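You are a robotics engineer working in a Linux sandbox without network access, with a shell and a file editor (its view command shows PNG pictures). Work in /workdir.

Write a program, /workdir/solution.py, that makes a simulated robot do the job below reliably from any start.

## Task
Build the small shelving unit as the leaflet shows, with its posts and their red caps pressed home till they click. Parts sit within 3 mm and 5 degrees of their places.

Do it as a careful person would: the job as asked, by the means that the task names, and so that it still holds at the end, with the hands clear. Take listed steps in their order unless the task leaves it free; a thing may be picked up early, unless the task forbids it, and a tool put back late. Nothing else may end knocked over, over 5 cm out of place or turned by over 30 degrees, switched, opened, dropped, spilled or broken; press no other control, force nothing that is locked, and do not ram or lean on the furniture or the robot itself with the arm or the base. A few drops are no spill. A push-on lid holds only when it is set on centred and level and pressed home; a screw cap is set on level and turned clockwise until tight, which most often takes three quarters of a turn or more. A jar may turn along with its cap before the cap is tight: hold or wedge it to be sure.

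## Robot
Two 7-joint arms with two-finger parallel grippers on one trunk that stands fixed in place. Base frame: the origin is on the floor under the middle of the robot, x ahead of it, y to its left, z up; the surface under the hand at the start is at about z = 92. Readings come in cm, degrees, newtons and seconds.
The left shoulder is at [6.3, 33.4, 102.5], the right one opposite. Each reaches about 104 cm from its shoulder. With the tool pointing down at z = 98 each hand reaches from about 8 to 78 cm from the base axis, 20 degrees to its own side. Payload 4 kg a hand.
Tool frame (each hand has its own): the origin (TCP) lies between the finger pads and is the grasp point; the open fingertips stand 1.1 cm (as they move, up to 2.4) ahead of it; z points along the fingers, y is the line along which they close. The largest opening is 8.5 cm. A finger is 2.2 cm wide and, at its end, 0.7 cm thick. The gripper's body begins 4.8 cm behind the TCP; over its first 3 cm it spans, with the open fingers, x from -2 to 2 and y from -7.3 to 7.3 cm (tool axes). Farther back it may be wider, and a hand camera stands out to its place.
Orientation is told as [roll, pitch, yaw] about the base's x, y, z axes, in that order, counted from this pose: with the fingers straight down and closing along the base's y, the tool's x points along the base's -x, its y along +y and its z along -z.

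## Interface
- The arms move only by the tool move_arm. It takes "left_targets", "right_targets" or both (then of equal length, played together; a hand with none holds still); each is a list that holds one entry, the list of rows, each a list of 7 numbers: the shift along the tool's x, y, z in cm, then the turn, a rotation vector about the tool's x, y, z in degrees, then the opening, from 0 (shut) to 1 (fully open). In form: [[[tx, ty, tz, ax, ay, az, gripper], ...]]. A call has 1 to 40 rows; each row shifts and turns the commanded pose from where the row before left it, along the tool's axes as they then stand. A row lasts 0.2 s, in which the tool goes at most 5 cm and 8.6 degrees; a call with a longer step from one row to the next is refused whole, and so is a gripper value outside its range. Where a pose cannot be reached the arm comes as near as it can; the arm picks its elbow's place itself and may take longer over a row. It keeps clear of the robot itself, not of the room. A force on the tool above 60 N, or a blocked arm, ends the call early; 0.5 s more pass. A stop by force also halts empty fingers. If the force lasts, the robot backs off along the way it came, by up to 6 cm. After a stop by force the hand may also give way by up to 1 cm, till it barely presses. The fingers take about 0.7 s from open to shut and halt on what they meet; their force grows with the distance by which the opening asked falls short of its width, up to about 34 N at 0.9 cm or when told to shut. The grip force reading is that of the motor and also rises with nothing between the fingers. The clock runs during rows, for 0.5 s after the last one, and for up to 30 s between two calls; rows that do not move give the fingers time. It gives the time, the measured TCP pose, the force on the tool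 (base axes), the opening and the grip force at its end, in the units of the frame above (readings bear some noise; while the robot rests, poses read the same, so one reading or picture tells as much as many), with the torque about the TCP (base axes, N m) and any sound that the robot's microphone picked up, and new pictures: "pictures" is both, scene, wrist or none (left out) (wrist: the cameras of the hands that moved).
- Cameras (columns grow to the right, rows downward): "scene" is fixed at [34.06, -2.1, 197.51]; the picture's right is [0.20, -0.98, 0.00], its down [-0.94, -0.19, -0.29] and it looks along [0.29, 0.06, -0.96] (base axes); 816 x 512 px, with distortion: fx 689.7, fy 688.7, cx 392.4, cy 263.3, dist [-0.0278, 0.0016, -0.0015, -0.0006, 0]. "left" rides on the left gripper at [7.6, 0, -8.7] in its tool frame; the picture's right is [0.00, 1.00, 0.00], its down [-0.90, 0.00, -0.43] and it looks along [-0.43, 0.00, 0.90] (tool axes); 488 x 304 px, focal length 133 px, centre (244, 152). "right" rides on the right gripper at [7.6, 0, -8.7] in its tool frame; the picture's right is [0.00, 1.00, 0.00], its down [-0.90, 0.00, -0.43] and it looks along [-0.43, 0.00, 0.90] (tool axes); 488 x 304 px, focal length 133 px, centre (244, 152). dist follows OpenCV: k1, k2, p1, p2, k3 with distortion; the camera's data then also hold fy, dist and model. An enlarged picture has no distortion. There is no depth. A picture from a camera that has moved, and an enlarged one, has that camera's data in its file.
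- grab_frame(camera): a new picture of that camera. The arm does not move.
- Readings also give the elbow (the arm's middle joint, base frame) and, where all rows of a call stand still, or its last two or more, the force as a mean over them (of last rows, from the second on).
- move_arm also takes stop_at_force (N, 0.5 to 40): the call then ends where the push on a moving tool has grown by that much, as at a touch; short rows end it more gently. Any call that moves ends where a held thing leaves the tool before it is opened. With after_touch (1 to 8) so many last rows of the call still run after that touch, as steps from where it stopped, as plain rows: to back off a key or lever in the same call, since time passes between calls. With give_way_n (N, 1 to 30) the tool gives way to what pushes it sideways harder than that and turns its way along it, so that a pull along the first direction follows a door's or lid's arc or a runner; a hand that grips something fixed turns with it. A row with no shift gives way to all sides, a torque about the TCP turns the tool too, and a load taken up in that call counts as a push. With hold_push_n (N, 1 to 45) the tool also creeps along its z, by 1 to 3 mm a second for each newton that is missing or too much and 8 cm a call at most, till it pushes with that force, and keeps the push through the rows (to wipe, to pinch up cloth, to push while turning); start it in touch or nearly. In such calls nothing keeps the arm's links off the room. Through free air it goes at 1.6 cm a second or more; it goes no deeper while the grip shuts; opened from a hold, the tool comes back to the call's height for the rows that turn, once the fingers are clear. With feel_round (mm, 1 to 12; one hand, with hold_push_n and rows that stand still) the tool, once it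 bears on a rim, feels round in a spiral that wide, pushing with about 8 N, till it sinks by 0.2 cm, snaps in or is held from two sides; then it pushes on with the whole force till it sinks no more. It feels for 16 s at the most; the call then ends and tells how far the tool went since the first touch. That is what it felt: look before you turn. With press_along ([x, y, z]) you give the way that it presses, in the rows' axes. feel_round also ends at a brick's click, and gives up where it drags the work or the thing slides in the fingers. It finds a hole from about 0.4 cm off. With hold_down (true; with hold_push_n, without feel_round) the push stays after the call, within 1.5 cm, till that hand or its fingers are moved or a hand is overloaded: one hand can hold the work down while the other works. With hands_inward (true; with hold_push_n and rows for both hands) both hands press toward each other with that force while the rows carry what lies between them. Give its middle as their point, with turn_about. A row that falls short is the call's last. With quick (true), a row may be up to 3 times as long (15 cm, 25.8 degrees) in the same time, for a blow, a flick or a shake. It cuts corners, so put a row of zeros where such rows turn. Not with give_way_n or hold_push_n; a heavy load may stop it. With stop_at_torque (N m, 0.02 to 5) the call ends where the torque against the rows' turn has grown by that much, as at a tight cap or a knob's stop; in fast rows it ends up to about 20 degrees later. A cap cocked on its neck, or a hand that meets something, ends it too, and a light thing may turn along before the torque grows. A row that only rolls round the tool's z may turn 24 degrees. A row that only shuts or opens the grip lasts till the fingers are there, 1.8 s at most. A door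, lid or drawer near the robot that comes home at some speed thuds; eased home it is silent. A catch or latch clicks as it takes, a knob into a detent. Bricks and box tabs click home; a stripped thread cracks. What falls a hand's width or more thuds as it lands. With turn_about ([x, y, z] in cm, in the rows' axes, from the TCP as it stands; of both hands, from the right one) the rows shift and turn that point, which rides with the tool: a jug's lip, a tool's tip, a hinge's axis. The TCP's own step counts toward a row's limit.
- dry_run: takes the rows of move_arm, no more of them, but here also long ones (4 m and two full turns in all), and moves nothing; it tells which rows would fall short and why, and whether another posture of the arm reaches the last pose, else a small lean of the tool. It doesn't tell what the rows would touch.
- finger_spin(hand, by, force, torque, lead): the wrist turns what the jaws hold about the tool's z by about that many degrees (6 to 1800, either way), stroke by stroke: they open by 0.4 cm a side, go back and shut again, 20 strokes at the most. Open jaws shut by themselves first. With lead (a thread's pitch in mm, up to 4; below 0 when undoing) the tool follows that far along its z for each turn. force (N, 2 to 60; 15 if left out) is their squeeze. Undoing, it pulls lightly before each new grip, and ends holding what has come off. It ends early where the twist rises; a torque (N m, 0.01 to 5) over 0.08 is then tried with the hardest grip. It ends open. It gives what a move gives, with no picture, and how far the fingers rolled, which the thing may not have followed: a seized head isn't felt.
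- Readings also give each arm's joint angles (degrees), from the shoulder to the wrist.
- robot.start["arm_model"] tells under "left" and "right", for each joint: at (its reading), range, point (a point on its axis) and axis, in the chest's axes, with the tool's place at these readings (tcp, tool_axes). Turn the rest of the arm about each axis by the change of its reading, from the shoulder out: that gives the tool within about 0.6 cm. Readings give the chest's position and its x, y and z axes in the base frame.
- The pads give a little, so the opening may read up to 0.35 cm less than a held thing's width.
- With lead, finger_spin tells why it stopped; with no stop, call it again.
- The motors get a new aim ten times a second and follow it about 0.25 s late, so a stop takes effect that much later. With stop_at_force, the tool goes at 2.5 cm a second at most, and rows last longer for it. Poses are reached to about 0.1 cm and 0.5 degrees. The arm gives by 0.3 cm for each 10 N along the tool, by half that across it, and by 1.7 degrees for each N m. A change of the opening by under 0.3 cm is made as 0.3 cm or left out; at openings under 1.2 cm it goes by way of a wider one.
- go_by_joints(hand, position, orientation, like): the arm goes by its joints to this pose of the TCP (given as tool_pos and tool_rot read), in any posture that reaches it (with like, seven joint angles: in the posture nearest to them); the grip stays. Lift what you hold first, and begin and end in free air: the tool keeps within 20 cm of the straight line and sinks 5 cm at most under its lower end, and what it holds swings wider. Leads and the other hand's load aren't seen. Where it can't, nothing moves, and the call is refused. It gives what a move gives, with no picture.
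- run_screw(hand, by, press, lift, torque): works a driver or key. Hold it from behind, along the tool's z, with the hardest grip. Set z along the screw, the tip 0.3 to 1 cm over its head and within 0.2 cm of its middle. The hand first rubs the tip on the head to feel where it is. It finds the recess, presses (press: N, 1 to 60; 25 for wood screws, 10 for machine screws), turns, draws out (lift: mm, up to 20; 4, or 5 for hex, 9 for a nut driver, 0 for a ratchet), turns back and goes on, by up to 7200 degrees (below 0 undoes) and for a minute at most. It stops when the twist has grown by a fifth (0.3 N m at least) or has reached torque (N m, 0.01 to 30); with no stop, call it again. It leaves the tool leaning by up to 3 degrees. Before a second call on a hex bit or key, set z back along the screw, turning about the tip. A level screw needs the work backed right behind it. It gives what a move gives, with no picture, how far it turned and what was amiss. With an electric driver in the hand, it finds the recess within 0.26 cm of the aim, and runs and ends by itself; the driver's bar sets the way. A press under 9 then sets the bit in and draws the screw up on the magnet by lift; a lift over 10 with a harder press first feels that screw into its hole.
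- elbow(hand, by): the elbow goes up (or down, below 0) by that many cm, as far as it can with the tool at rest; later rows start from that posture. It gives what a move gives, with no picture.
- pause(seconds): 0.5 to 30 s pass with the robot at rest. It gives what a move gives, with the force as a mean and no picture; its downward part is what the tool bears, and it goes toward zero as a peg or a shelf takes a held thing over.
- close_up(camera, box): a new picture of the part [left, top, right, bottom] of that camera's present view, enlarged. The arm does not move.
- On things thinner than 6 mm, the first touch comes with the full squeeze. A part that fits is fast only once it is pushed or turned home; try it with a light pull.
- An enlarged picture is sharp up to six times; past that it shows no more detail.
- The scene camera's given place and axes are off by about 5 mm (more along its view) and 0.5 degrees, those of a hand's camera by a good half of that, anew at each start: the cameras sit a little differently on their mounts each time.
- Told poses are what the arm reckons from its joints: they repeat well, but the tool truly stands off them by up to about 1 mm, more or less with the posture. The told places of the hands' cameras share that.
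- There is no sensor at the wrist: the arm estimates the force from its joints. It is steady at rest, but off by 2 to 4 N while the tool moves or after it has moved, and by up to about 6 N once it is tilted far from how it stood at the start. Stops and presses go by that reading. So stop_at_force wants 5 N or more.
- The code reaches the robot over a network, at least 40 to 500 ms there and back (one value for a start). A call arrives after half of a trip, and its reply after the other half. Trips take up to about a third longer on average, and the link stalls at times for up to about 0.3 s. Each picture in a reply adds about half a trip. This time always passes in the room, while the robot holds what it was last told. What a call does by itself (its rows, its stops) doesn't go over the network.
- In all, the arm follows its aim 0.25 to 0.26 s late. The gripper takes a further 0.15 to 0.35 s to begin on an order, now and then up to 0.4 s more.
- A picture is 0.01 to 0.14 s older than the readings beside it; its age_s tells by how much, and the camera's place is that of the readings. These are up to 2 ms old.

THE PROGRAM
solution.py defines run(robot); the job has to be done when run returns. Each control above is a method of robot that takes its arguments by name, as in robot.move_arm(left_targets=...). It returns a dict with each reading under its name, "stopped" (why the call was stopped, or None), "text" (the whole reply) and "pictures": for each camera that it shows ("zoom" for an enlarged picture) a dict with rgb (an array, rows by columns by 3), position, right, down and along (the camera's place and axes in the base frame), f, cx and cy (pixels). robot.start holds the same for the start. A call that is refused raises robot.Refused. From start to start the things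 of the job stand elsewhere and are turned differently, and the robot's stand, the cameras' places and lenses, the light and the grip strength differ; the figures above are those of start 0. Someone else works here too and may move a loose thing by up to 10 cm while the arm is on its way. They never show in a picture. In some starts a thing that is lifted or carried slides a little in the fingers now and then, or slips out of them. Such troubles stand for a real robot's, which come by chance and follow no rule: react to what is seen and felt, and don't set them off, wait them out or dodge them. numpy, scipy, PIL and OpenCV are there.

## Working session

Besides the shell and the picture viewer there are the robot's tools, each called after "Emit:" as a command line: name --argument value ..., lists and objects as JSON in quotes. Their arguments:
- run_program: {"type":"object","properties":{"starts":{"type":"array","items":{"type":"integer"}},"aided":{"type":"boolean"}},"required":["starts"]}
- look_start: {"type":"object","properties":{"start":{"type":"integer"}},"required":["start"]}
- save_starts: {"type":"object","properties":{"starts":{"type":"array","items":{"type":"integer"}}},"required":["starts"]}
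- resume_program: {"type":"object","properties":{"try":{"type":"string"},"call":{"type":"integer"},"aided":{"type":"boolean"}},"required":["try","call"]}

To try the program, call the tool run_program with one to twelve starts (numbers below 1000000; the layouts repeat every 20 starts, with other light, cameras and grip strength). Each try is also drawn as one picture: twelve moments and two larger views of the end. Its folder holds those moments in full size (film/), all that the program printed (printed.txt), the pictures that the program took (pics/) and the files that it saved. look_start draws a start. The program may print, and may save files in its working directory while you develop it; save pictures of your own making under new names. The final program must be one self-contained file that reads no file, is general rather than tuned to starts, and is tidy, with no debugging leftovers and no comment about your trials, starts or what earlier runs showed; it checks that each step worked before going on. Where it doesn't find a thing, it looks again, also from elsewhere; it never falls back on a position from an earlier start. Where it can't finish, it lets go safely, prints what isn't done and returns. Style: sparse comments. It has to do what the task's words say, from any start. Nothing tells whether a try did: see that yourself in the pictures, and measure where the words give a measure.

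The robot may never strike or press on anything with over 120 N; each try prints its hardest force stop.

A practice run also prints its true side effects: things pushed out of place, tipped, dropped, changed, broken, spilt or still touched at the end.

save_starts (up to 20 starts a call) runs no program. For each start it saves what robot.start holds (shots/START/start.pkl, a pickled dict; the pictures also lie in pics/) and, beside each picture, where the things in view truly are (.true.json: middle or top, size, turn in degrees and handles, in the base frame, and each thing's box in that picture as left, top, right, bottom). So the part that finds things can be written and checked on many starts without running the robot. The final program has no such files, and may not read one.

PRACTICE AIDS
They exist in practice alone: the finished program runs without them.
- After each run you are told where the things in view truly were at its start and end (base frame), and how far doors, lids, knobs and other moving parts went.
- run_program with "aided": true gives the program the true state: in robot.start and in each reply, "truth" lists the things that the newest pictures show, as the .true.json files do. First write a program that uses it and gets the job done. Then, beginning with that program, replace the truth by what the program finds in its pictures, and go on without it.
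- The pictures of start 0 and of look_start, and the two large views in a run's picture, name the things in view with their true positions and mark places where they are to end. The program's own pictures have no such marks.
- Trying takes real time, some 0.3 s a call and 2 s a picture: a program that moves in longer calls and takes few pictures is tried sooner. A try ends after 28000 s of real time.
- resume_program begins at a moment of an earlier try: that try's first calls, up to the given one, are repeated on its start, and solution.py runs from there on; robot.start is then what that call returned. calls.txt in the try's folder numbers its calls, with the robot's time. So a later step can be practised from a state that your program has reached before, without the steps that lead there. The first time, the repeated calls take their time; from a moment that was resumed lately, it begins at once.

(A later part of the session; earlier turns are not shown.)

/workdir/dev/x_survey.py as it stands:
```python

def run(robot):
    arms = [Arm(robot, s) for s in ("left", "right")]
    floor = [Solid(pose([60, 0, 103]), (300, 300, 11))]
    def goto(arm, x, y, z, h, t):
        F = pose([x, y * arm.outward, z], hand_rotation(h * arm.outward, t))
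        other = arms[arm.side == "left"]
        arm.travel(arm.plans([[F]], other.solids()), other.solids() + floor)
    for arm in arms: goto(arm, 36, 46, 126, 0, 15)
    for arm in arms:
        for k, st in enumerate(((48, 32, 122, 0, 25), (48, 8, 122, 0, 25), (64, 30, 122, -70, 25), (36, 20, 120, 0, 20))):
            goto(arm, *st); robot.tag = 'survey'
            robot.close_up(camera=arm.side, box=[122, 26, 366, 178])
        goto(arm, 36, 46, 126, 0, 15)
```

```bash
cd /workdir; sed -i 's/Solid(pose(\[60, 0, 103\]), (300, 300, 11))/Solid(pose([80, 0, 103]), (70, 300, 10.5))/' dev/x_survey.py; cat dev/a_geom.py dev/b_motion.py dev/c_vision.py dev/x_survey.py dev/z_log.py > solution.py; cd /tmp; python3 /workdir/dev/fake.py | tail -3; cat moves.txt | sed 's/F \[.*q \[/q [/; s/dq.*//; s/0s go//' | head -30
```

```text
cpu 0 pictures 0 calls 20
  #1  l [36.0, 46.0, 126.0] [0.0, 15.0, 180.0] q [-26, -5, 4, 74, -7, 98, 28] 
  #2  r [36.0, -46.0, 126.0] [0.0, 15.0, 180.0] q [-42, -5, -9, 73, -9, 99, 30] 
  #3  l [48.0, 32.0, 122.0] [0.0, 25.0, 180.0] q [-9, -2, -10, 82, 0, 75, -1] 
  #5  l [48.0, 8.0, 122.0] [0.0, 25.0, 180.0] q [34, 11, -9, 68, 18, 83, -42] 
  #7  l [64.0, 30.0, 122.0] [0.0, 25.0, 110.0] q [-15, 41, -26, 21, -7, 110, 64] 
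  #9  l [36.0, 20.0, 120.0] [0.0, 20.0, 180.0] q [2, -11, -23, 90, 4, 82, -25] 
  #11  l [36.0, 46.0, 126.0] [0.0, 15.0, 180.0] q [-26, -5, 4, 74, -7, 98, 28] 
  #12  r [48.0, -32.0, 122.0] [0.0, 25.0, 180.0] q [-9, -3, -10, 82, 0, 75, -1] 
  #14  r [48.0, -8.0, 122.0] [0.0, 25.0, 180.0] q [34, 10, -9, 68, 18, 83, -42] 
  #16  r [64.0, -30.0, 122.0] [0.0, 25.0, -110.0] q [-15, 41, -26, 21, -7, 110, 64] 
  #18  r [36.0, -20.0, 120.0] [0.0, 20.0, 180.0] q [1, -11, -24, 90, 4, 82, -25] 
  #20  r [36.0, -46.0, 126.0] [0.0, 15.0, 180.0] q [-26, -5, 4, 74, -7, 98, 28] 
cpu 0 pictures 0 calls 20
```

```bash
cd /workdir/dev && ls -la && cat a_geom.py
```

```text
total 120
drwxr-xr-x 2 agent agent  4096 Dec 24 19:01 .
drwxr-xr-x 7 agent agent  4096 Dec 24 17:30 ..
-rw-r--r-- 1 agent agent  5461 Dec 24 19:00 a_geom.py
-rw-r--r-- 1 agent agent 12694 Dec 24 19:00 b_motion.py
-rw-r--r-- 1 agent agent 11612 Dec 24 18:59 c_vision.py
-rw-r--r-- 1 agent agent  1291 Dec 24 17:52 fake.py
-rw-r--r-- 1 agent agent  1050 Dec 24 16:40 grip.py
-rw-r--r-- 1 agent agent  1883 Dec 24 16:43 kin0.py
-rw-r--r-- 1 agent agent  2520 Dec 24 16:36 lib0.py
-rw-r--r-- 1 agent agent   512 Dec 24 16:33 mont.py
-rw-r--r-- 1 agent agent   792 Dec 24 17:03 show.py
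-rw-r--r-- 1 agent agent  1375 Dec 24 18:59 tv.py
-rw-r--r-- 1 agent agent  1359 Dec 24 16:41 vis0.py
-rw-r--r-- 1 agent agent  9126 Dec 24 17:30 x_mech.py
-rw-r--r-- 1 agent agent  1216 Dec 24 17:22 x_shelf.py
-rw-r--r-- 1 agent agent  8325 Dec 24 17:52 x_stat.py
-rw-r--r-- 1 agent agent  7951 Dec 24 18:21 x_stat2.py
-rw-r--r-- 1 agent agent   708 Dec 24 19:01 x_survey.py
-rw-r--r-- 1 agent agent  2161 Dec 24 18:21 z_log.py
"""Builds the small shelving unit: posts, short spacers, shelf, long spacers, shelf, caps.

Lengths are in cm and angles in degrees. Poses are 4x4 matrices in the base frame; a part's
own frame has its origin in the middle of its foot and z along its axis.
"""
import itertools
from dataclasses import dataclass

import cv2
import numpy as np
from scipy import ndimage, optimize
from scipy.spatial.transform import Rotation

UP = np.array([0.0, 0.0, 1.0])
DOWN_TOOL = np.diag([-1.0, 1.0, -1.0])
TABLE_Z = 92.0
FULL_OPENING = 8.5

# The kit: radius and height of its round parts, and where the four corner tubes are.
ROUND = {"post": (0.6, 19.0), "short spacer": (0.98, 4.5), "long spacer": (0.98, 6.5),
         "cap": (0.95, 1.8), "holder": (1.25, 2.8), "peg": (0.6, 2.0)}
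CORNERS = np.array([[9.0, 5.0, 0.0], [-9.0, 5.0, 0.0], [-9.0, -5.0, 0.0], [9.0, -5.0, 0.0]])
PLATE = np.array([22.0, 14.0, 0.8])
SOCKET_RADIUS, SOCKET_TOP = 1.13, 3.0
SLEEVE_RADIUS, SHELF_HEIGHT, RAIL_RADIUS = 1.08, 2.2, 0.2
BORE, CHAMFER = 0.65, 0.15
POST_BEVEL, CAP_BEVEL = (0.2, 0.33), (0.35, 0.35)
LEAFLET, LEAFLET_LEAN = np.array([30.0, 41.6, 0.0]), 31.0


class Trouble(Exception):
    """A step could not be done."""


def turn(axis, degrees):
    return Rotation.from_euler(axis, degrees, degrees=True).as_matrix()


def pose(position=(0, 0, 0), rotation=np.eye(3)):
    out = np.eye(4)
    out[:3, :3], out[:3, 3] = rotation, position
    return out


CAMERA = pose([7.6, 0, -8.7], turn("y", -25.5) @ turn("z", 90))
PICTURE, FOCUS = np.array([488, 304]), 133.0
LEAFLET_SHEET = pose(UP * 0.8, turn("y", LEAFLET_LEAN - 90)) @ pose([LEAFLET[0] / 2, 0, 0])


def apply(frame, points):
    return np.asarray(points, float) @ frame[:3, :3].T + frame[:3, 3]


def shifted(frame, by):
    return pose(frame[:3, 3] + by, frame[:3, :3])


def nudged(frame, six):
    """The frame after a shift and a turn (radians) along its own axes."""
    return frame @ pose(six[:3], Rotation.from_rotvec(six[3:]).as_matrix())


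def unit(v):
    return v / np.linalg.norm(v, axis=-1, keepdims=True)


def angle_between(a, b):
    return np.degrees(np.arccos(np.clip(unit(a) @ unit(b), -1, 1)))


def hand_rotation(heading, tilt):
    """Fingers lean from straight down toward the heading, with the camera on the upper side."""
    return turn("z", heading) @ turn("y", -tilt) @ DOWN_TOOL @ turn("z", 180)


def between(a, b, step, degrees):
    """Poses on the straight way from a to b, without a."""
    spin = Rotation.from_matrix(a[:3, :3].T @ b[:3, :3]).as_rotvec()
    shift = b[:3, 3] - a[:3, 3]
    n = int(np.ceil(max(np.linalg.norm(shift) / step, np.degrees(np.linalg.norm(spin)) / degrees, 1e-6)))
    return [pose(a[:3, 3] + shift * t, a[:3, :3] @ Rotation.from_rotvec(spin * t).as_matrix())
            for t in np.arange(1, n + 1) / n]


def ring(radius, z, count=16):
    a = np.arange(count) * 2 * np.pi / count
    return np.stack([radius * np.cos(a), radius * np.sin(a), np.full(count, float(z))], 1)


def box_points(low, high, step=1.3):
    ticks = [np.linspace(a, b, int(np.ceil(abs(b - a) / step)) + 1) for a, b in zip(low, high)]
    return np.array(list(itertools.product(*ticks)))


@dataclass
class Solid:
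    """A cylinder (size: radius, height) or a box (size: three lengths) standing on its frame."""
    frame: np.ndarray
    size: tuple

    def distance(self, points):
        p = (points - self.frame[:3, 3]) @ self.frame[:3, :3]
        axial = np.abs(p[..., 2] - self.size[-1] / 2) - self.size[-1] / 2
        if len(self.size) == 2:
            d = [np.hypot(p[..., 0], p[..., 1]) - self.size[0], axial]
        else:
            d = [np.abs(p[..., 0]) - self.size[0] / 2, np.abs(p[..., 1]) - self.size[1] / 2, axial]
        return np.sqrt(sum(np.maximum(x, 0) ** 2 for x in d)) + np.minimum(np.maximum.reduce(d), 0)

    def points(self):
        if len(self.size) == 2:
            heights = np.linspace(0, self.size[1], int(self.size[1] / 1.5) + 2)
            return apply(self.frame, np.vstack([ring(self.size[0], z, 8) for z in heights]))
        x, y, z = self.size
        return apply(self.frame, box_points((-x / 2, -y / 2, 0), (x / 2, y / 2, z), 2.5))


@dataclass(eq=False)
class Part:
    kind: str
    frame: np.ndarray

    @property
    def height(self):
        return ROUND[self.kind][1] if self.kind in ROUND else SHELF_HEIGHT if self.kind == "shelf" else SOCKET_TOP

    @property
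    def foot(self):
        return self.frame[:3, 3]

    @property
    def axis(self):
        return self.frame[:3, 2]

    @property
    def middle(self):
        return self.foot + self.axis * self.height / 2

    def solids(self):
        if self.kind in ROUND:
            return [Solid(self.frame, ROUND[self.kind])]
        if self.kind == "leaflet":
            return [Solid(self.frame @ LEAFLET_SHEET @ pose(-UP), (LEAFLET[0] + 1.5, LEAFLET[1] + 1.5, 1.2))]
        if self.kind == "base":
            body, radius = tuple(PLATE), SOCKET_RADIUS
        else:
            body, radius = (2 * CORNERS[0, 0] + 0.4, 2 * CORNERS[0, 1] + 0.4, SHELF_HEIGHT), SLEEVE_RADIUS
        return [Solid(self.frame, body)] + [Solid(self.frame @ pose(c), (radius, self.height)) for c in CORNERS]


def clearance(points, solids):
    """Least distance from each set of points (last two axes) to any of the solids."""
    least = np.full(points.shape[:-2], 99.0)
    for solid in solids:
        least = np.minimum(least, solid.distance(points).min(-1))
    return least
```

```bash
cd /workdir/dev && cat b_motion.py
```

```text
def finger_tip(width):
    return -3.35 + np.sqrt(5.7 ** 2 - (width / 2 - 0.67) ** 2)


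def hand_pieces(width):
    """Convex pieces of the hand, each as points in the tool frame; the two pads come first."""
    tip, inner = finger_tip(width), width / 2
    hinge = np.array([inner + 0.65, tip - 4.85])
    knuckle = np.array([5.7 + 0.06 * width, -6.9 - 0.22 * width])

    def link(a, b, half, thick):
        return np.array([[x, y + dy, z] for y, z in np.linspace(a, b, 6)
                         for x in (-half, 0, half) for dy in (-thick, thick)])

    finger = [np.vstack([box_points((-1.1, inner, tip - 3.75), (1.1, inner + 0.75, tip)),
                         box_points((-0.8, inner + 1.4, tip - 3.75), (0.8, inner + 1.4, tip - 0.8))]),
              link(hinge + (0.4, 1.1), (1.3, -8.4), 1.95, 0.7),
              link(hinge + (1.8, 0.2), knuckle, 1.4, 0.7),
              link(knuckle, (3.0, -9.0), 1.4, 0.7)]
    pieces = [piece * (1, side, 1) for piece in finger for side in (1, -1)]
    return pieces + [box_points((-1.6, -2.5, -10.5), (1.6, 2.5, -4.8), 1.7),
                     np.vstack([ring(3.8, z) for z in np.arange(-26.4, -10, 2.0)]),
                     box_points((-5.7, -2.7, -12.4), (-3.0, 2.7, -8.5)),
                     box_points((3.5, -4.7, -17.0), (7.9, 4.7, -14.4), 2.4),
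                     box_points((6.5, -1.3, -11.5), (9.6, 1.3, -8.2), 1.7)]


class Chain:
    """Kinematics of one arm; every method works on a batch of postures."""

    def __init__(self, start, side):
        model = start["arm_model"][side]
        chest, origin = np.array(start["chest axes"]), np.array(start["chest position"])
        self.zero, self.range = np.array(model["at"]), np.array(model["range"])
        self.axes = unit(np.array(model["axis"]) @ chest)
        self.points = np.array(model["point"]) @ chest + origin
        self.tcp = np.array(model["tcp"]) @ chest + origin
        self.rotation = Rotation.from_matrix((np.array(model["tool_axes"]) @ chest).T).as_matrix()
        self.cross = np.array([np.cross(np.eye(3), a) for a in self.axes])

    def forward(self, q):
        change = np.radians(q - self.zero)
        rot, shift = np.tile(np.eye(3), (len(q), 1, 1)), np.zeros((len(q), 3))
        points, axes = [], []
        for i, k in enumerate(self.cross):
            points.append(rot @ self.points[i] + shift)
            axes.append(rot @ self.axes[i])
            a = change[:, i, None, None]
            rot = rot @ (np.eye(3) + np.sin(a) * k + (1 - np.cos(a)) * (k @ k))
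            shift = points[-1] - rot @ self.points[i]
        return rot @ self.tcp + shift, rot @ self.rotation, np.stack(points, 1), np.stack(axes, 1)

    def solve(self, q, goal, steps):
        """Least joint motion toward the goal poses, which is also how the robot follows rows."""
        for _ in range(steps):
            tcp, rot, points, axes = self.forward(q)
            miss = np.hstack([(goal[..., :3, 3] - tcp) / 30,
                              Rotation.from_matrix(goal[..., :3, :3] @ rot.transpose(0, 2, 1)).as_rotvec()])
            jac = np.concatenate([np.cross(axes, tcp[:, None] - points) / 30, axes], 2)
            step = (jac @ np.linalg.solve(jac.transpose(0, 2, 1) @ jac + 1e-4 * np.eye(6), miss[..., None]))[..., 0]
            q = q + np.degrees(step / np.maximum(1, np.abs(step).max(1, keepdims=True) / 0.5))
        return q, 30 * np.linalg.norm(miss, axis=1)

    def inside(self, q):
        return np.all((q > self.range[:, 0] + 4) & (q < self.range[:, 1] - 4), 1) & (q[:, 3] > 14)

    def strain(self, q):
        """Grows toward the joints' ends, a straight wrist or elbow and a low or twisted elbow."""
        room = np.minimum(q - self.range[:, 0], self.range[:, 1] - q)
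        wanted = np.array([30, 20, 30, 14, 30, 14, 30])
        elbow = self.forward(q)[2][:, 3, 2] - self.points[1, 2]
        return (np.sum(np.maximum(0, 1 - room / wanted) ** 2, 1) * 12
                + np.maximum(0, 1 - q[:, 5] / 35) ** 2 * 10 + (q[:, 2] / 55) ** 2
                + np.maximum(0, 1 - q[:, 3] / 40) ** 2 * 10
                + np.maximum(0, 1 - elbow / 32) ** 2 * 20)

    def links(self, q):
        """Points along the upper arm and the forearm."""
        joints = self.forward(q)[2]
        t = np.linspace(0, 1, 8)[1:, None]
        return np.concatenate([joints[:, a, None] * (1 - t) + joints[:, b, None] * t for a, b in ((1, 3), (3, 5))], 1)


@dataclass
class Plan:
    cost: float
    choice: int
    path: list
    first: np.ndarray
    last: np.ndarray


class Arm:
    LINK_RADIUS = 6.0

    def __init__(self, robot, side):
        self.robot, self.side = robot, side
        self.outward = 1 if side == "left" else -1
        self.mount = np.zeros(6)
        self.chain = Chain(robot.start, side)
        self.opening = 1.0
        self.load = None
        self.clicks = 0
        self.read(robot.start)
        self.aim = self.frame

    def read(self, reply):
        self.frame = pose(reply[self.side + "_tool_pos"], turn("xyz", reply[self.side + "_tool_rot"]) @ DOWN_TOOL)
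        self.q = np.array(reply[self.side + "_joint angles"])
        self.width = reply[self.side + "_grip_width"]
        self.force = np.array(reply[self.side + "_contact_force"])
        self.stopped = reply["stopped"]
        self.clicks += any(line.startswith("heard") and ("snap" in line or "click" in line)
                           for line in reply["text"].splitlines())

    def play(self, rows, **options):
        for i in range(0, len(rows), 40):
            self.read(self.robot.move_arm(**{self.side + "_targets": [rows[i:i + 40]]}, pictures="none", **options))
            if self.stopped:
                along_line = "row's line" in self.stopped
                self.aim = pose(self.frame[:3, 3], self.aim[:3, :3]) if along_line else self.frame
                break

    def line(self, goal, step=3.0, **options):
        rows = []
        for frame in between(self.aim, goal, step, 7.0):
            move = np.linalg.inv(self.aim) @ frame
            spin = Rotation.from_matrix(move[:3, :3]).as_rotvec(degrees=True)
            rows.append([*move[:3, 3].tolist(), *spin.tolist(), self.opening])
            self.aim = frame
        self.play(rows, **options)

    def lift(self, height, step=3.0, **options):
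        self.line(shifted(self.aim, UP * height), step, **options)

    def trim(self, goal, step=1.0, **options):
        """In free air: brings the measured pose, rather than the commanded one, to the goal."""
        self.line(goal @ np.linalg.inv(self.frame) @ self.aim, step, **options)

    def grip(self, width):
        self.opening = float(np.clip(width / FULL_OPENING, 0, 1))
        self.play([[0.0] * 6 + [self.opening]])

    def look(self, points, masked=True):
        """An enlarged picture that takes in the points."""
        local = apply(np.linalg.inv(self.frame @ CAMERA), points)
        pixels = local[:, :2] / np.maximum(local[:, 2:], 0.5) * FOCUS + PICTURE / 2
        low, high = pixels.min(0).clip(0, PICTURE), pixels.max(0).clip(0, PICTURE)
        half = PICTURE / 2 * np.clip(np.max((high - low) / PICTURE), 0.2, 1.0)
        middle = np.clip((low + high) / 2, half, PICTURE - half)
        box = np.round([*(middle - half), *(middle + half)]).astype(int).tolist()
        picture = self.robot.close_up(camera=self.side, box=box)["pictures"]["zoom"]
        return View(picture, self, np.linalg.norm(local.mean(0)), masked)

    def swing(self, goal, q):
        angles = Rotation.from_matrix(goal[:3, :3] @ DOWN_TOOL).as_euler("xyz", degrees=True)
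        self.read(self.robot.go_by_joints(hand=self.side, position=goal[:3, 3].tolist(),
                                          orientation=angles.tolist(), like=q.tolist()))
        self.aim = self.frame if self.stopped else goal

    def outline(self, width=None):
        """Points of the hand and of what it holds, in the tool frame."""
        points = hand_pieces(self.width if width is None else width)
        if self.load is not None:
            points += [solid.points() for solid in self.load.solids()]
        return np.vstack(points)

    def solids(self):
        """This arm as an obstacle for the other one."""
        joints = self.chain.forward(self.q[None])[2][0]
        out = []
        for a, b, radius in ((joints[1], joints[3], 6.5), (joints[3], joints[5], 6.5), (joints[5], self.frame[:3, 3], 9.0)):
            rot = Rotation.align_vectors([b - a], [UP])[0].as_matrix()
            out.append(Solid(pose(a - 5 * unit(b - a), rot), (radius, np.linalg.norm(b - a) + 10)))
        return out

    def plans(self, paths, solids, costs=None):
        """Postures in which the hand can follow one of the paths (equally long lists of poses), best first."""
        paths = np.array(paths)
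        q, choice = [], []
        for i, path in enumerate(paths):
            wrist = path[0, :3, 3] - 31 * path[0, :3, 2] - self.chain.points[1]
            azimuth = np.degrees(np.arctan2(wrist[1], wrist[0])) * self.chain.axes[0, 2]
            for swivel, roll in itertools.product((-55, -25, 0, 25, 55), (-60, 60)):
                q.append([azimuth + 0.6 * swivel, 30, swivel, 85, roll, 65, 0])
                choice.append(i)
        q, choice = np.array(q), np.array(choice)
        first = (self.chain.solve(q, paths[choice, 0], 25)[0] + 180) % 360 - 180
        q, worst, good = first, np.zeros(len(q)), np.ones(len(q), bool)
        for k in range(paths.shape[1]):
            q, miss = self.chain.solve(q, paths[choice, k], 4)
            room = clearance(self.chain.links(q), solids) - self.LINK_RADIUS
            good &= self.chain.inside(q) & (miss < 0.2) & (room > 1.0) & (q[:, 5] > 10)
            worst = np.maximum(worst, self.chain.strain(q) + np.maximum(0, 4 - room) * 0.5)
        total = worst + (0 if costs is None else np.asarray(costs)[choice])
        return [Plan(total[i], choice[i], list(paths[choice[i]]), first[i], q[i]) for i in np.argsort(total) if good[i]]

    def swing_is_clear(self, a, b, solids, margin):
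        q = np.linspace(a, b, int(np.abs(b - a).max() / 2.5) + 2)
        tcp, rot = self.chain.forward(q)[:2]
        if np.linalg.norm(tcp - np.linspace(tcp[0], tcp[-1], len(q)), axis=1).max() > 7:
            return False
        if tcp[:, 2].min() < min(tcp[0, 2], tcp[-1, 2]) - 3:
            return False
        room = clearance(self.outline()[::2] @ rot.transpose(0, 2, 1) + tcp[:, None], solids)
        return room.min() > margin and clearance(self.chain.links(q), solids).min() > self.LINK_RADIUS + 0.5

    def route(self, plan, legs, detour, solids):
        """Stops on a bowed way to the plan's start, with the joints changing evenly; None if it isn't clear."""
        goal = plan.path[0]
        ends = np.array([apply(frame, self.outline()) for frame in (self.frame, goal)])
        margin = min(2.0, clearance(ends, solids).min() - 1.0)
        stops, last = [], self.q
        for share in np.arange(1, legs + 1) / legs:
            frame, q = goal, plan.first
            if share < 1:
                guess = (self.q + (plan.first - self.q) * share)[None]
                position = self.frame[:3, 3] * (1 - share) + goal[:3, 3] * share
                position += np.sqrt(np.sin(np.pi * share)) * np.array([-detour[0], 0, detour[1]])
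                frame = pose(position, self.chain.forward(guess)[1][0])
                (q,), miss = self.chain.solve(guess, frame, 12)
                if miss[0] > 0.2 or not self.chain.inside(q[None])[0]:
                    return None
            if not self.swing_is_clear(last, q, solids, margin):
                return None
            stops.append((frame, q))
            last = q
        return stops

    def travel(self, plans, solids):
        """Goes by the joints to the start of the best plan that can be reached clear of everything."""
        ways = [(1, (0, 0)), (3, (0, 0)), (4, (3, 3)), (5, (0, 8)), (5, (10, 4)), (5, (8, 12)), (6, (20, 5)), (6, (18, 16))]
        for _ in range(2):
            plans = sorted(plans, key=lambda p: p.cost + np.abs(p.first - self.q).sum() / 100)
            for group in (plans[:3], plans[3:40:4]):
                for (legs, detour), plan in itertools.product(ways, group):
                    stops = self.route(plan, legs, detour, solids)
                    if stops and self.follow(stops):
                        return plan
        raise Trouble(f"the {self.side} arm finds no clear way")

    def follow(self, stops):
        try:
            for frame, q in stops:
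                self.swing(frame, q)
                if self.stopped:
                    return False
        except self.robot.Refused:
            return False
        return True
```

```bash
cd /workdir/dev && cat c_vision.py
```

```text
def ramp(x, low, high):
    return np.clip((x - low) / (high - low), 0, 1)


FEATURES = {
    "yellow": lambda r, g, b: ramp((g - b) / (g + 12), 0.42, 0.76),
    "blue": lambda r, g, b: ramp((b - r) / (b + 12), 0.1, 0.55),
    "red": lambda r, g, b: ramp((r - g) / (r + 12), 0.28, 0.6),
    "white": lambda r, g, b: ramp(b / (r + 12), 0.6, 0.85) * ramp(b, 60, 130),
    "dark": lambda r, g, b: -np.log(r + g + 30),
    "any": lambda r, g, b: np.log(np.dstack([r, g, b]) + 15),
}
FEATURES["paired"] = FEATURES["any"]
COLOURS = {"short spacer": "yellow", "long spacer": "blue", "cap": "red"}


def strokes(start, end, count):
    """Cuts the way between two batches of values into so many strokes of five values each."""
    share = ((np.arange(count)[:, None] + np.linspace(0.1, 0.9, 5)) / count)[..., None]
    return start[:, None, None] * (1 - share) + end[:, None, None] * share


def curve(start, end, count):
    """Strokes between two places given as (radius, angle, height)."""
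    ends = [np.stack(np.broadcast_arrays(*place), -1) for place in (start, end)]
    radius, angle, height = np.moveaxis(strokes(*ends, count), -1, 0)
    return np.stack([radius * np.cos(angle), radius * np.sin(angle), height], -1)


def rim(eye, radius, length, depth=0.0):
    """A circle in that end of a cylinder which faces the eye."""
    above = eye[:, 2] > length / 2
    height = np.where(above, length - depth, depth)
    return curve((radius, 0, height), (radius, np.where(above, 2, -2) * np.pi, height), 4)


def tangents(eye, radius):
    facing = np.arctan2(eye[:, 1], eye[:, 0])
    half = np.arccos(radius / np.maximum(np.hypot(eye[:, 0], eye[:, 1]), radius))
    return facing + half, facing - half


def flanks(eye, radius, low, high, count):
    """The straight edges of a cylinder, in pairs: the right ones, then the left ones."""
    right, left = tangents(eye, radius)
    return np.concatenate([curve((radius, right, low), (radius, right, high), count),
                           curve((radius, left, high), (radius, left, low), count)[:, ::-1]], 1)


def ends(eye, radius, length, top=(0, 0), bottom=(0, 0)):
    """The curved edges of a cylinder whose ends may be bevelled by (radius, length)."""
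    right, left = tangents(eye, radius)
    arcs = []
    for (inward, along), z, sign, start, end in ((top, length, 1, right, left), (bottom, 0, -1, left, right)):
        flat = along * np.hypot(eye[:, 0], eye[:, 1]) > inward * np.abs(eye[:, 2] - z)
        r, height, beyond = radius - inward * flat, z - sign * along * ~flat, sign * (eye[:, 2] - z) > 0
        arcs.append(curve((r, start, height), (r, end + sign * 2 * np.pi * beyond, height), 3))
    return np.concatenate(arcs, 1)


def tube(eye, radius, length, count, bevel=(0, 0)):
    return np.concatenate([flanks(eye, radius, 0, length - bevel[1], count), ends(eye, radius, length, bevel)], 1)


def slab(eye, size, count, margin=0.0):
    """Silhouette of a flat box, seen from above."""
    corners = np.sign(CORNERS) * size / 2
    lines = []
    for a, b in zip(corners, np.roll(corners, -1, 0)):
        way = unit(b - a)
        level = np.outer((eye - a) @ np.cross(way, UP) < 0, UP * size[2])
        lines.append(strokes(a + way * margin + level, b - way * margin + level, count))
    return np.concatenate(lines, 1)


def within(frame, eye, lines):
    return apply(frame, lines(apply(np.linalg.inv(frame), eye)))


def outline(kind, eye):
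    """(feature, strokes) that eyes at these places in a part's frame see; the feature lies to their left."""
    if kind in ROUND:
        radius, length = ROUND[kind]
        if kind == "post":
            return [("paired", flanks(eye, radius, POST_BEVEL[1], length - POST_BEVEL[1], 6)),
                    ("any", ends(eye, radius, length, POST_BEVEL, POST_BEVEL)),
                    ("any", rim(eye, radius - POST_BEVEL[0], length))]
        if kind == "cap":
            return [("red", tube(eye, radius, length, 1, CAP_BEVEL))]
        return [(COLOURS[kind], tube(eye, radius, length, 2)), ("dark", rim(eye, BORE, length, CHAMFER))]
    if kind == "leaflet":
        return [("white", within(LEAFLET_SHEET, eye, lambda e: slab(e, LEAFLET, 4)))]
    if kind == "socket":
        return [("dark", rim(eye, BORE, SOCKET_TOP, CHAMFER))]
    if kind == "base":
        return [("dark", slab(eye, PLATE, 3))] + [("dark", rim(eye, BORE, SOCKET_TOP, CHAMFER) + c) for c in CORNERS]
    lines = [("dark", slab(eye, 2 * CORNERS[0] + 2 * RAIL_RADIUS, 2, 2.0))]
    for a, b in zip(CORNERS, np.roll(CORNERS, -1, 0)):
        way, length = unit(b - a), np.linalg.norm(b - a)
        rail = pose(a + UP * (SHELF_HEIGHT - RAIL_RADIUS), np.array([UP, np.cross(way, UP), way]).T)
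        lines += [("dark", within(rail, eye, lambda e: flanks(e, RAIL_RADIUS, 1.5, length - 1.5, 2))),
                  ("dark", tube(eye - a, SLEEVE_RADIUS, SHELF_HEIGHT, 1) + a),
                  ("any", rim(eye, BORE, SHELF_HEIGHT, CHAMFER) + a)]
    return lines


class View:
    """One picture of a hand's camera."""

    def __init__(self, picture, arm, distance, masked=True):
        self.arm, self.scale = arm, picture["f"] / distance
        self.rgb = picture["rgb"].astype(np.float32)
        axes = np.array([picture["right"], picture["down"], picture["along"]]).T
        self.told = pose(picture["position"], Rotation.from_matrix(axes).as_matrix())
        self.f, self.centre = picture["f"], np.float32([picture["cx"], picture["cy"]]) - 0.5
        self.maps = {}
        self.hidden = np.zeros(self.rgb.shape[:2], np.uint8)
        for piece in hand_pieces(arm.width)[:9] if masked else ():
            pixels = self.project(apply(arm.frame, piece))
            cv2.fillConvexPoly(self.hidden, cv2.convexHull(pixels.clip(-9999, 9999).astype(np.int32)), 1)

    @property
    def frame(self):
        return nudged(self.told, self.arm.mount)

    def pixels(self, local):
        return local[..., :2] / np.maximum(local[..., 2:], 1e-3) * self.f + self.centre

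    def project(self, points):
        return self.pixels(apply(np.linalg.inv(self.frame), points))

    def sample(self, feature, blur, pixels):
        if (feature, blur) not in self.maps:
            image = cv2.GaussianBlur(FEATURES[feature](*cv2.split(self.rgb)), (0, 0), blur)
            image[self.hidden > 0] = np.nan
            self.maps[feature, blur] = image
        flat = pixels.reshape(len(pixels), -1, 2).clip(-9, 9999)
        values = cv2.remap(self.maps[feature, blur], flat, None, cv2.INTER_LINEAR, borderValue=(np.nan,) * 4)
        return values.reshape(*pixels.shape[:-1], -1)

    def match(self, kind, frames, blur):
        """For each pose: the mean contrast along the part's outline, and the share of it that is in sight."""
        local = np.linalg.inv(self.frame) @ frames
        eye = -np.einsum("nji,nj->ni", local[:, :3, :3], local[:, :3, 3])
        blur = 2 ** (np.round(2 * np.log2(max(0.7, blur * self.scale))) / 2)
        scores, seen, weights = [], [], []
        for feature, lines in outline(kind, eye):
            points = lines.reshape(len(lines), -1, 3) @ local[:, :3, :3].transpose(0, 2, 1) + local[:, None, :3, 3]
            points = points.reshape(lines.shape).astype(np.float32)
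            pixels = self.pixels(points)
            way = np.gradient(pixels, axis=2)
            length = np.linalg.norm(way, axis=-1, keepdims=True) + 1e-6
            left = way[..., ::-1] * np.float32([1, -1]) / length * float(1.2 * blur + 0.4)
            step = self.sample(feature, blur, pixels + left) - self.sample(feature, blur, pixels - left)
            seen.append(np.isfinite(step[..., 0]).mean(2))
            step = np.nan_to_num(step).mean(2)
            step = step[..., 0] if step.shape[-1] == 1 else np.sqrt(np.mean(step ** 2, -1))
            if feature == "paired":
                step = np.tile(np.sqrt(np.prod(np.split(step, 2, 1), 0)), 2)
            scores.append(step / (np.abs(step) + 0.25))
            weights.append(np.clip(length.sum((2, 3)) * points[:, :, 2, 2] / self.f, 1e-6, 1.5))
        return [np.average(np.hstack(values), 1, np.hstack(weights)) for values in (scores, seen)]


def rate(kind, views, frames, blur):
    """How well each pose explains the views, from about 0 to 0.7."""
    scores = []
    for batch in np.array_split(frames, len(frames) // 2000 + 1):
        total, seen = np.sum([view.match(kind, batch, blur) for view in views], 0)
        scores.append(total / np.maximum(seen + 0.1, min(0.4 * len(views), 1.3)))
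    return np.concatenate(scores)


def refine(part, views, spread, finest=0.04, stiffness=0.002):
    """The best pose near the part's, and its score; spread holds shifts and turns about its own middle."""
    spread = np.array([*spread[:3], *np.radians(spread[3:])])
    free = np.flatnonzero(spread)
    middle = pose(UP * part.height / 2)

    def frames(samples):
        six = np.zeros((len(samples), 6))
        six[:, free] = samples * spread[free]
        moves = np.tile(np.eye(4), (len(six), 1, 1))
        moves[:, :3, :3], moves[:, :3, 3] = Rotation.from_rotvec(six[:, 3:]).as_matrix(), six[:, :3]
        return part.frame @ middle @ moves @ np.linalg.inv(middle)

    random = np.random.default_rng(0)
    best, cover = np.zeros(len(free)), np.eye(len(free))
    for blur in np.geomspace(max(0.4 * spread[:3].max(), finest), finest, 8 + 2 * len(free)):
        samples = np.vstack([best, random.multivariate_normal(best, cover, 70 * len(free))])
        total, seen = np.sum([view.match(part.kind, frames(samples), blur) for view in views], 0)
        score = total / (seen.mean() + 0.1) - stiffness * np.sum(samples ** 2, 1)
        elite = samples[np.argsort(-score)[:len(samples) // 8]]
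        cover = 0.3 * cover + (elite - best).T @ (elite - best) / len(elite)
        best = elite.mean(0)
    frame = frames(best[None])
    return Part(part.kind, frame[0]), rate(part.kind, views, frame, finest)[0]


def search(kind, views, frames, blur, spread, count):
    """The best few poses among the frames, refined, with their scores; no two are in the same place."""
    scores = rate(kind, views, frames, blur)
    middles = frames[:, :3, 3] + frames[:, :3, 2] * Part(kind, frames[0]).height / 2
    found = []
    for _ in range(count):
        best = np.argmax(scores)
        found.append(refine(Part(kind, frames[best]), views, spread, 0.08))
        scores[np.linalg.norm(middles - middles[best], axis=1) < 2.0] = -1
    return sorted(found, key=lambda pair: -pair[1])


def calibrate(base, views, arms):
    """Finds the base, the board's height and how each camera sits on its mount from the sockets in all views."""
    marks = []
    for view, corner in itertools.product(views, CORNERS):
        socket, score = refine(Part("socket", base.frame @ pose(corner)), [view], (0.35, 0.35, 0, 0, 0, 0))
        if score > 0.3:
            mouth = UP * (SOCKET_TOP - CHAMFER)
            marks.append((view, corner + mouth, view.project(socket.foot + mouth)))

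    def misses(x):
        frame = nudged(base.frame, [*x[:3], 0, 0, x[3]])
        for arm, mount in zip(arms, x[4:].reshape(-1, 6)):
            arm.mount = mount
        off = [(view.project(apply(frame, point)) - pixel) / view.f / 0.002 for view, point, pixel in marks]
        return np.concatenate(off + [arm.mount / np.repeat([0.25, 0.005], 3) for arm in arms])

    fit = optimize.least_squares(misses, np.zeros(4 + 6 * len(arms)), loss="soft_l1", f_scale=2.0, x_scale="jac")
    good = np.sum(np.abs(misses(fit.x)[:2 * len(marks)]).reshape(-1, 2).max(1) < 4)
    return Part("base", nudged(base.frame, [*fit.x[:3], 0, 0, fit.x[3]])), good
```

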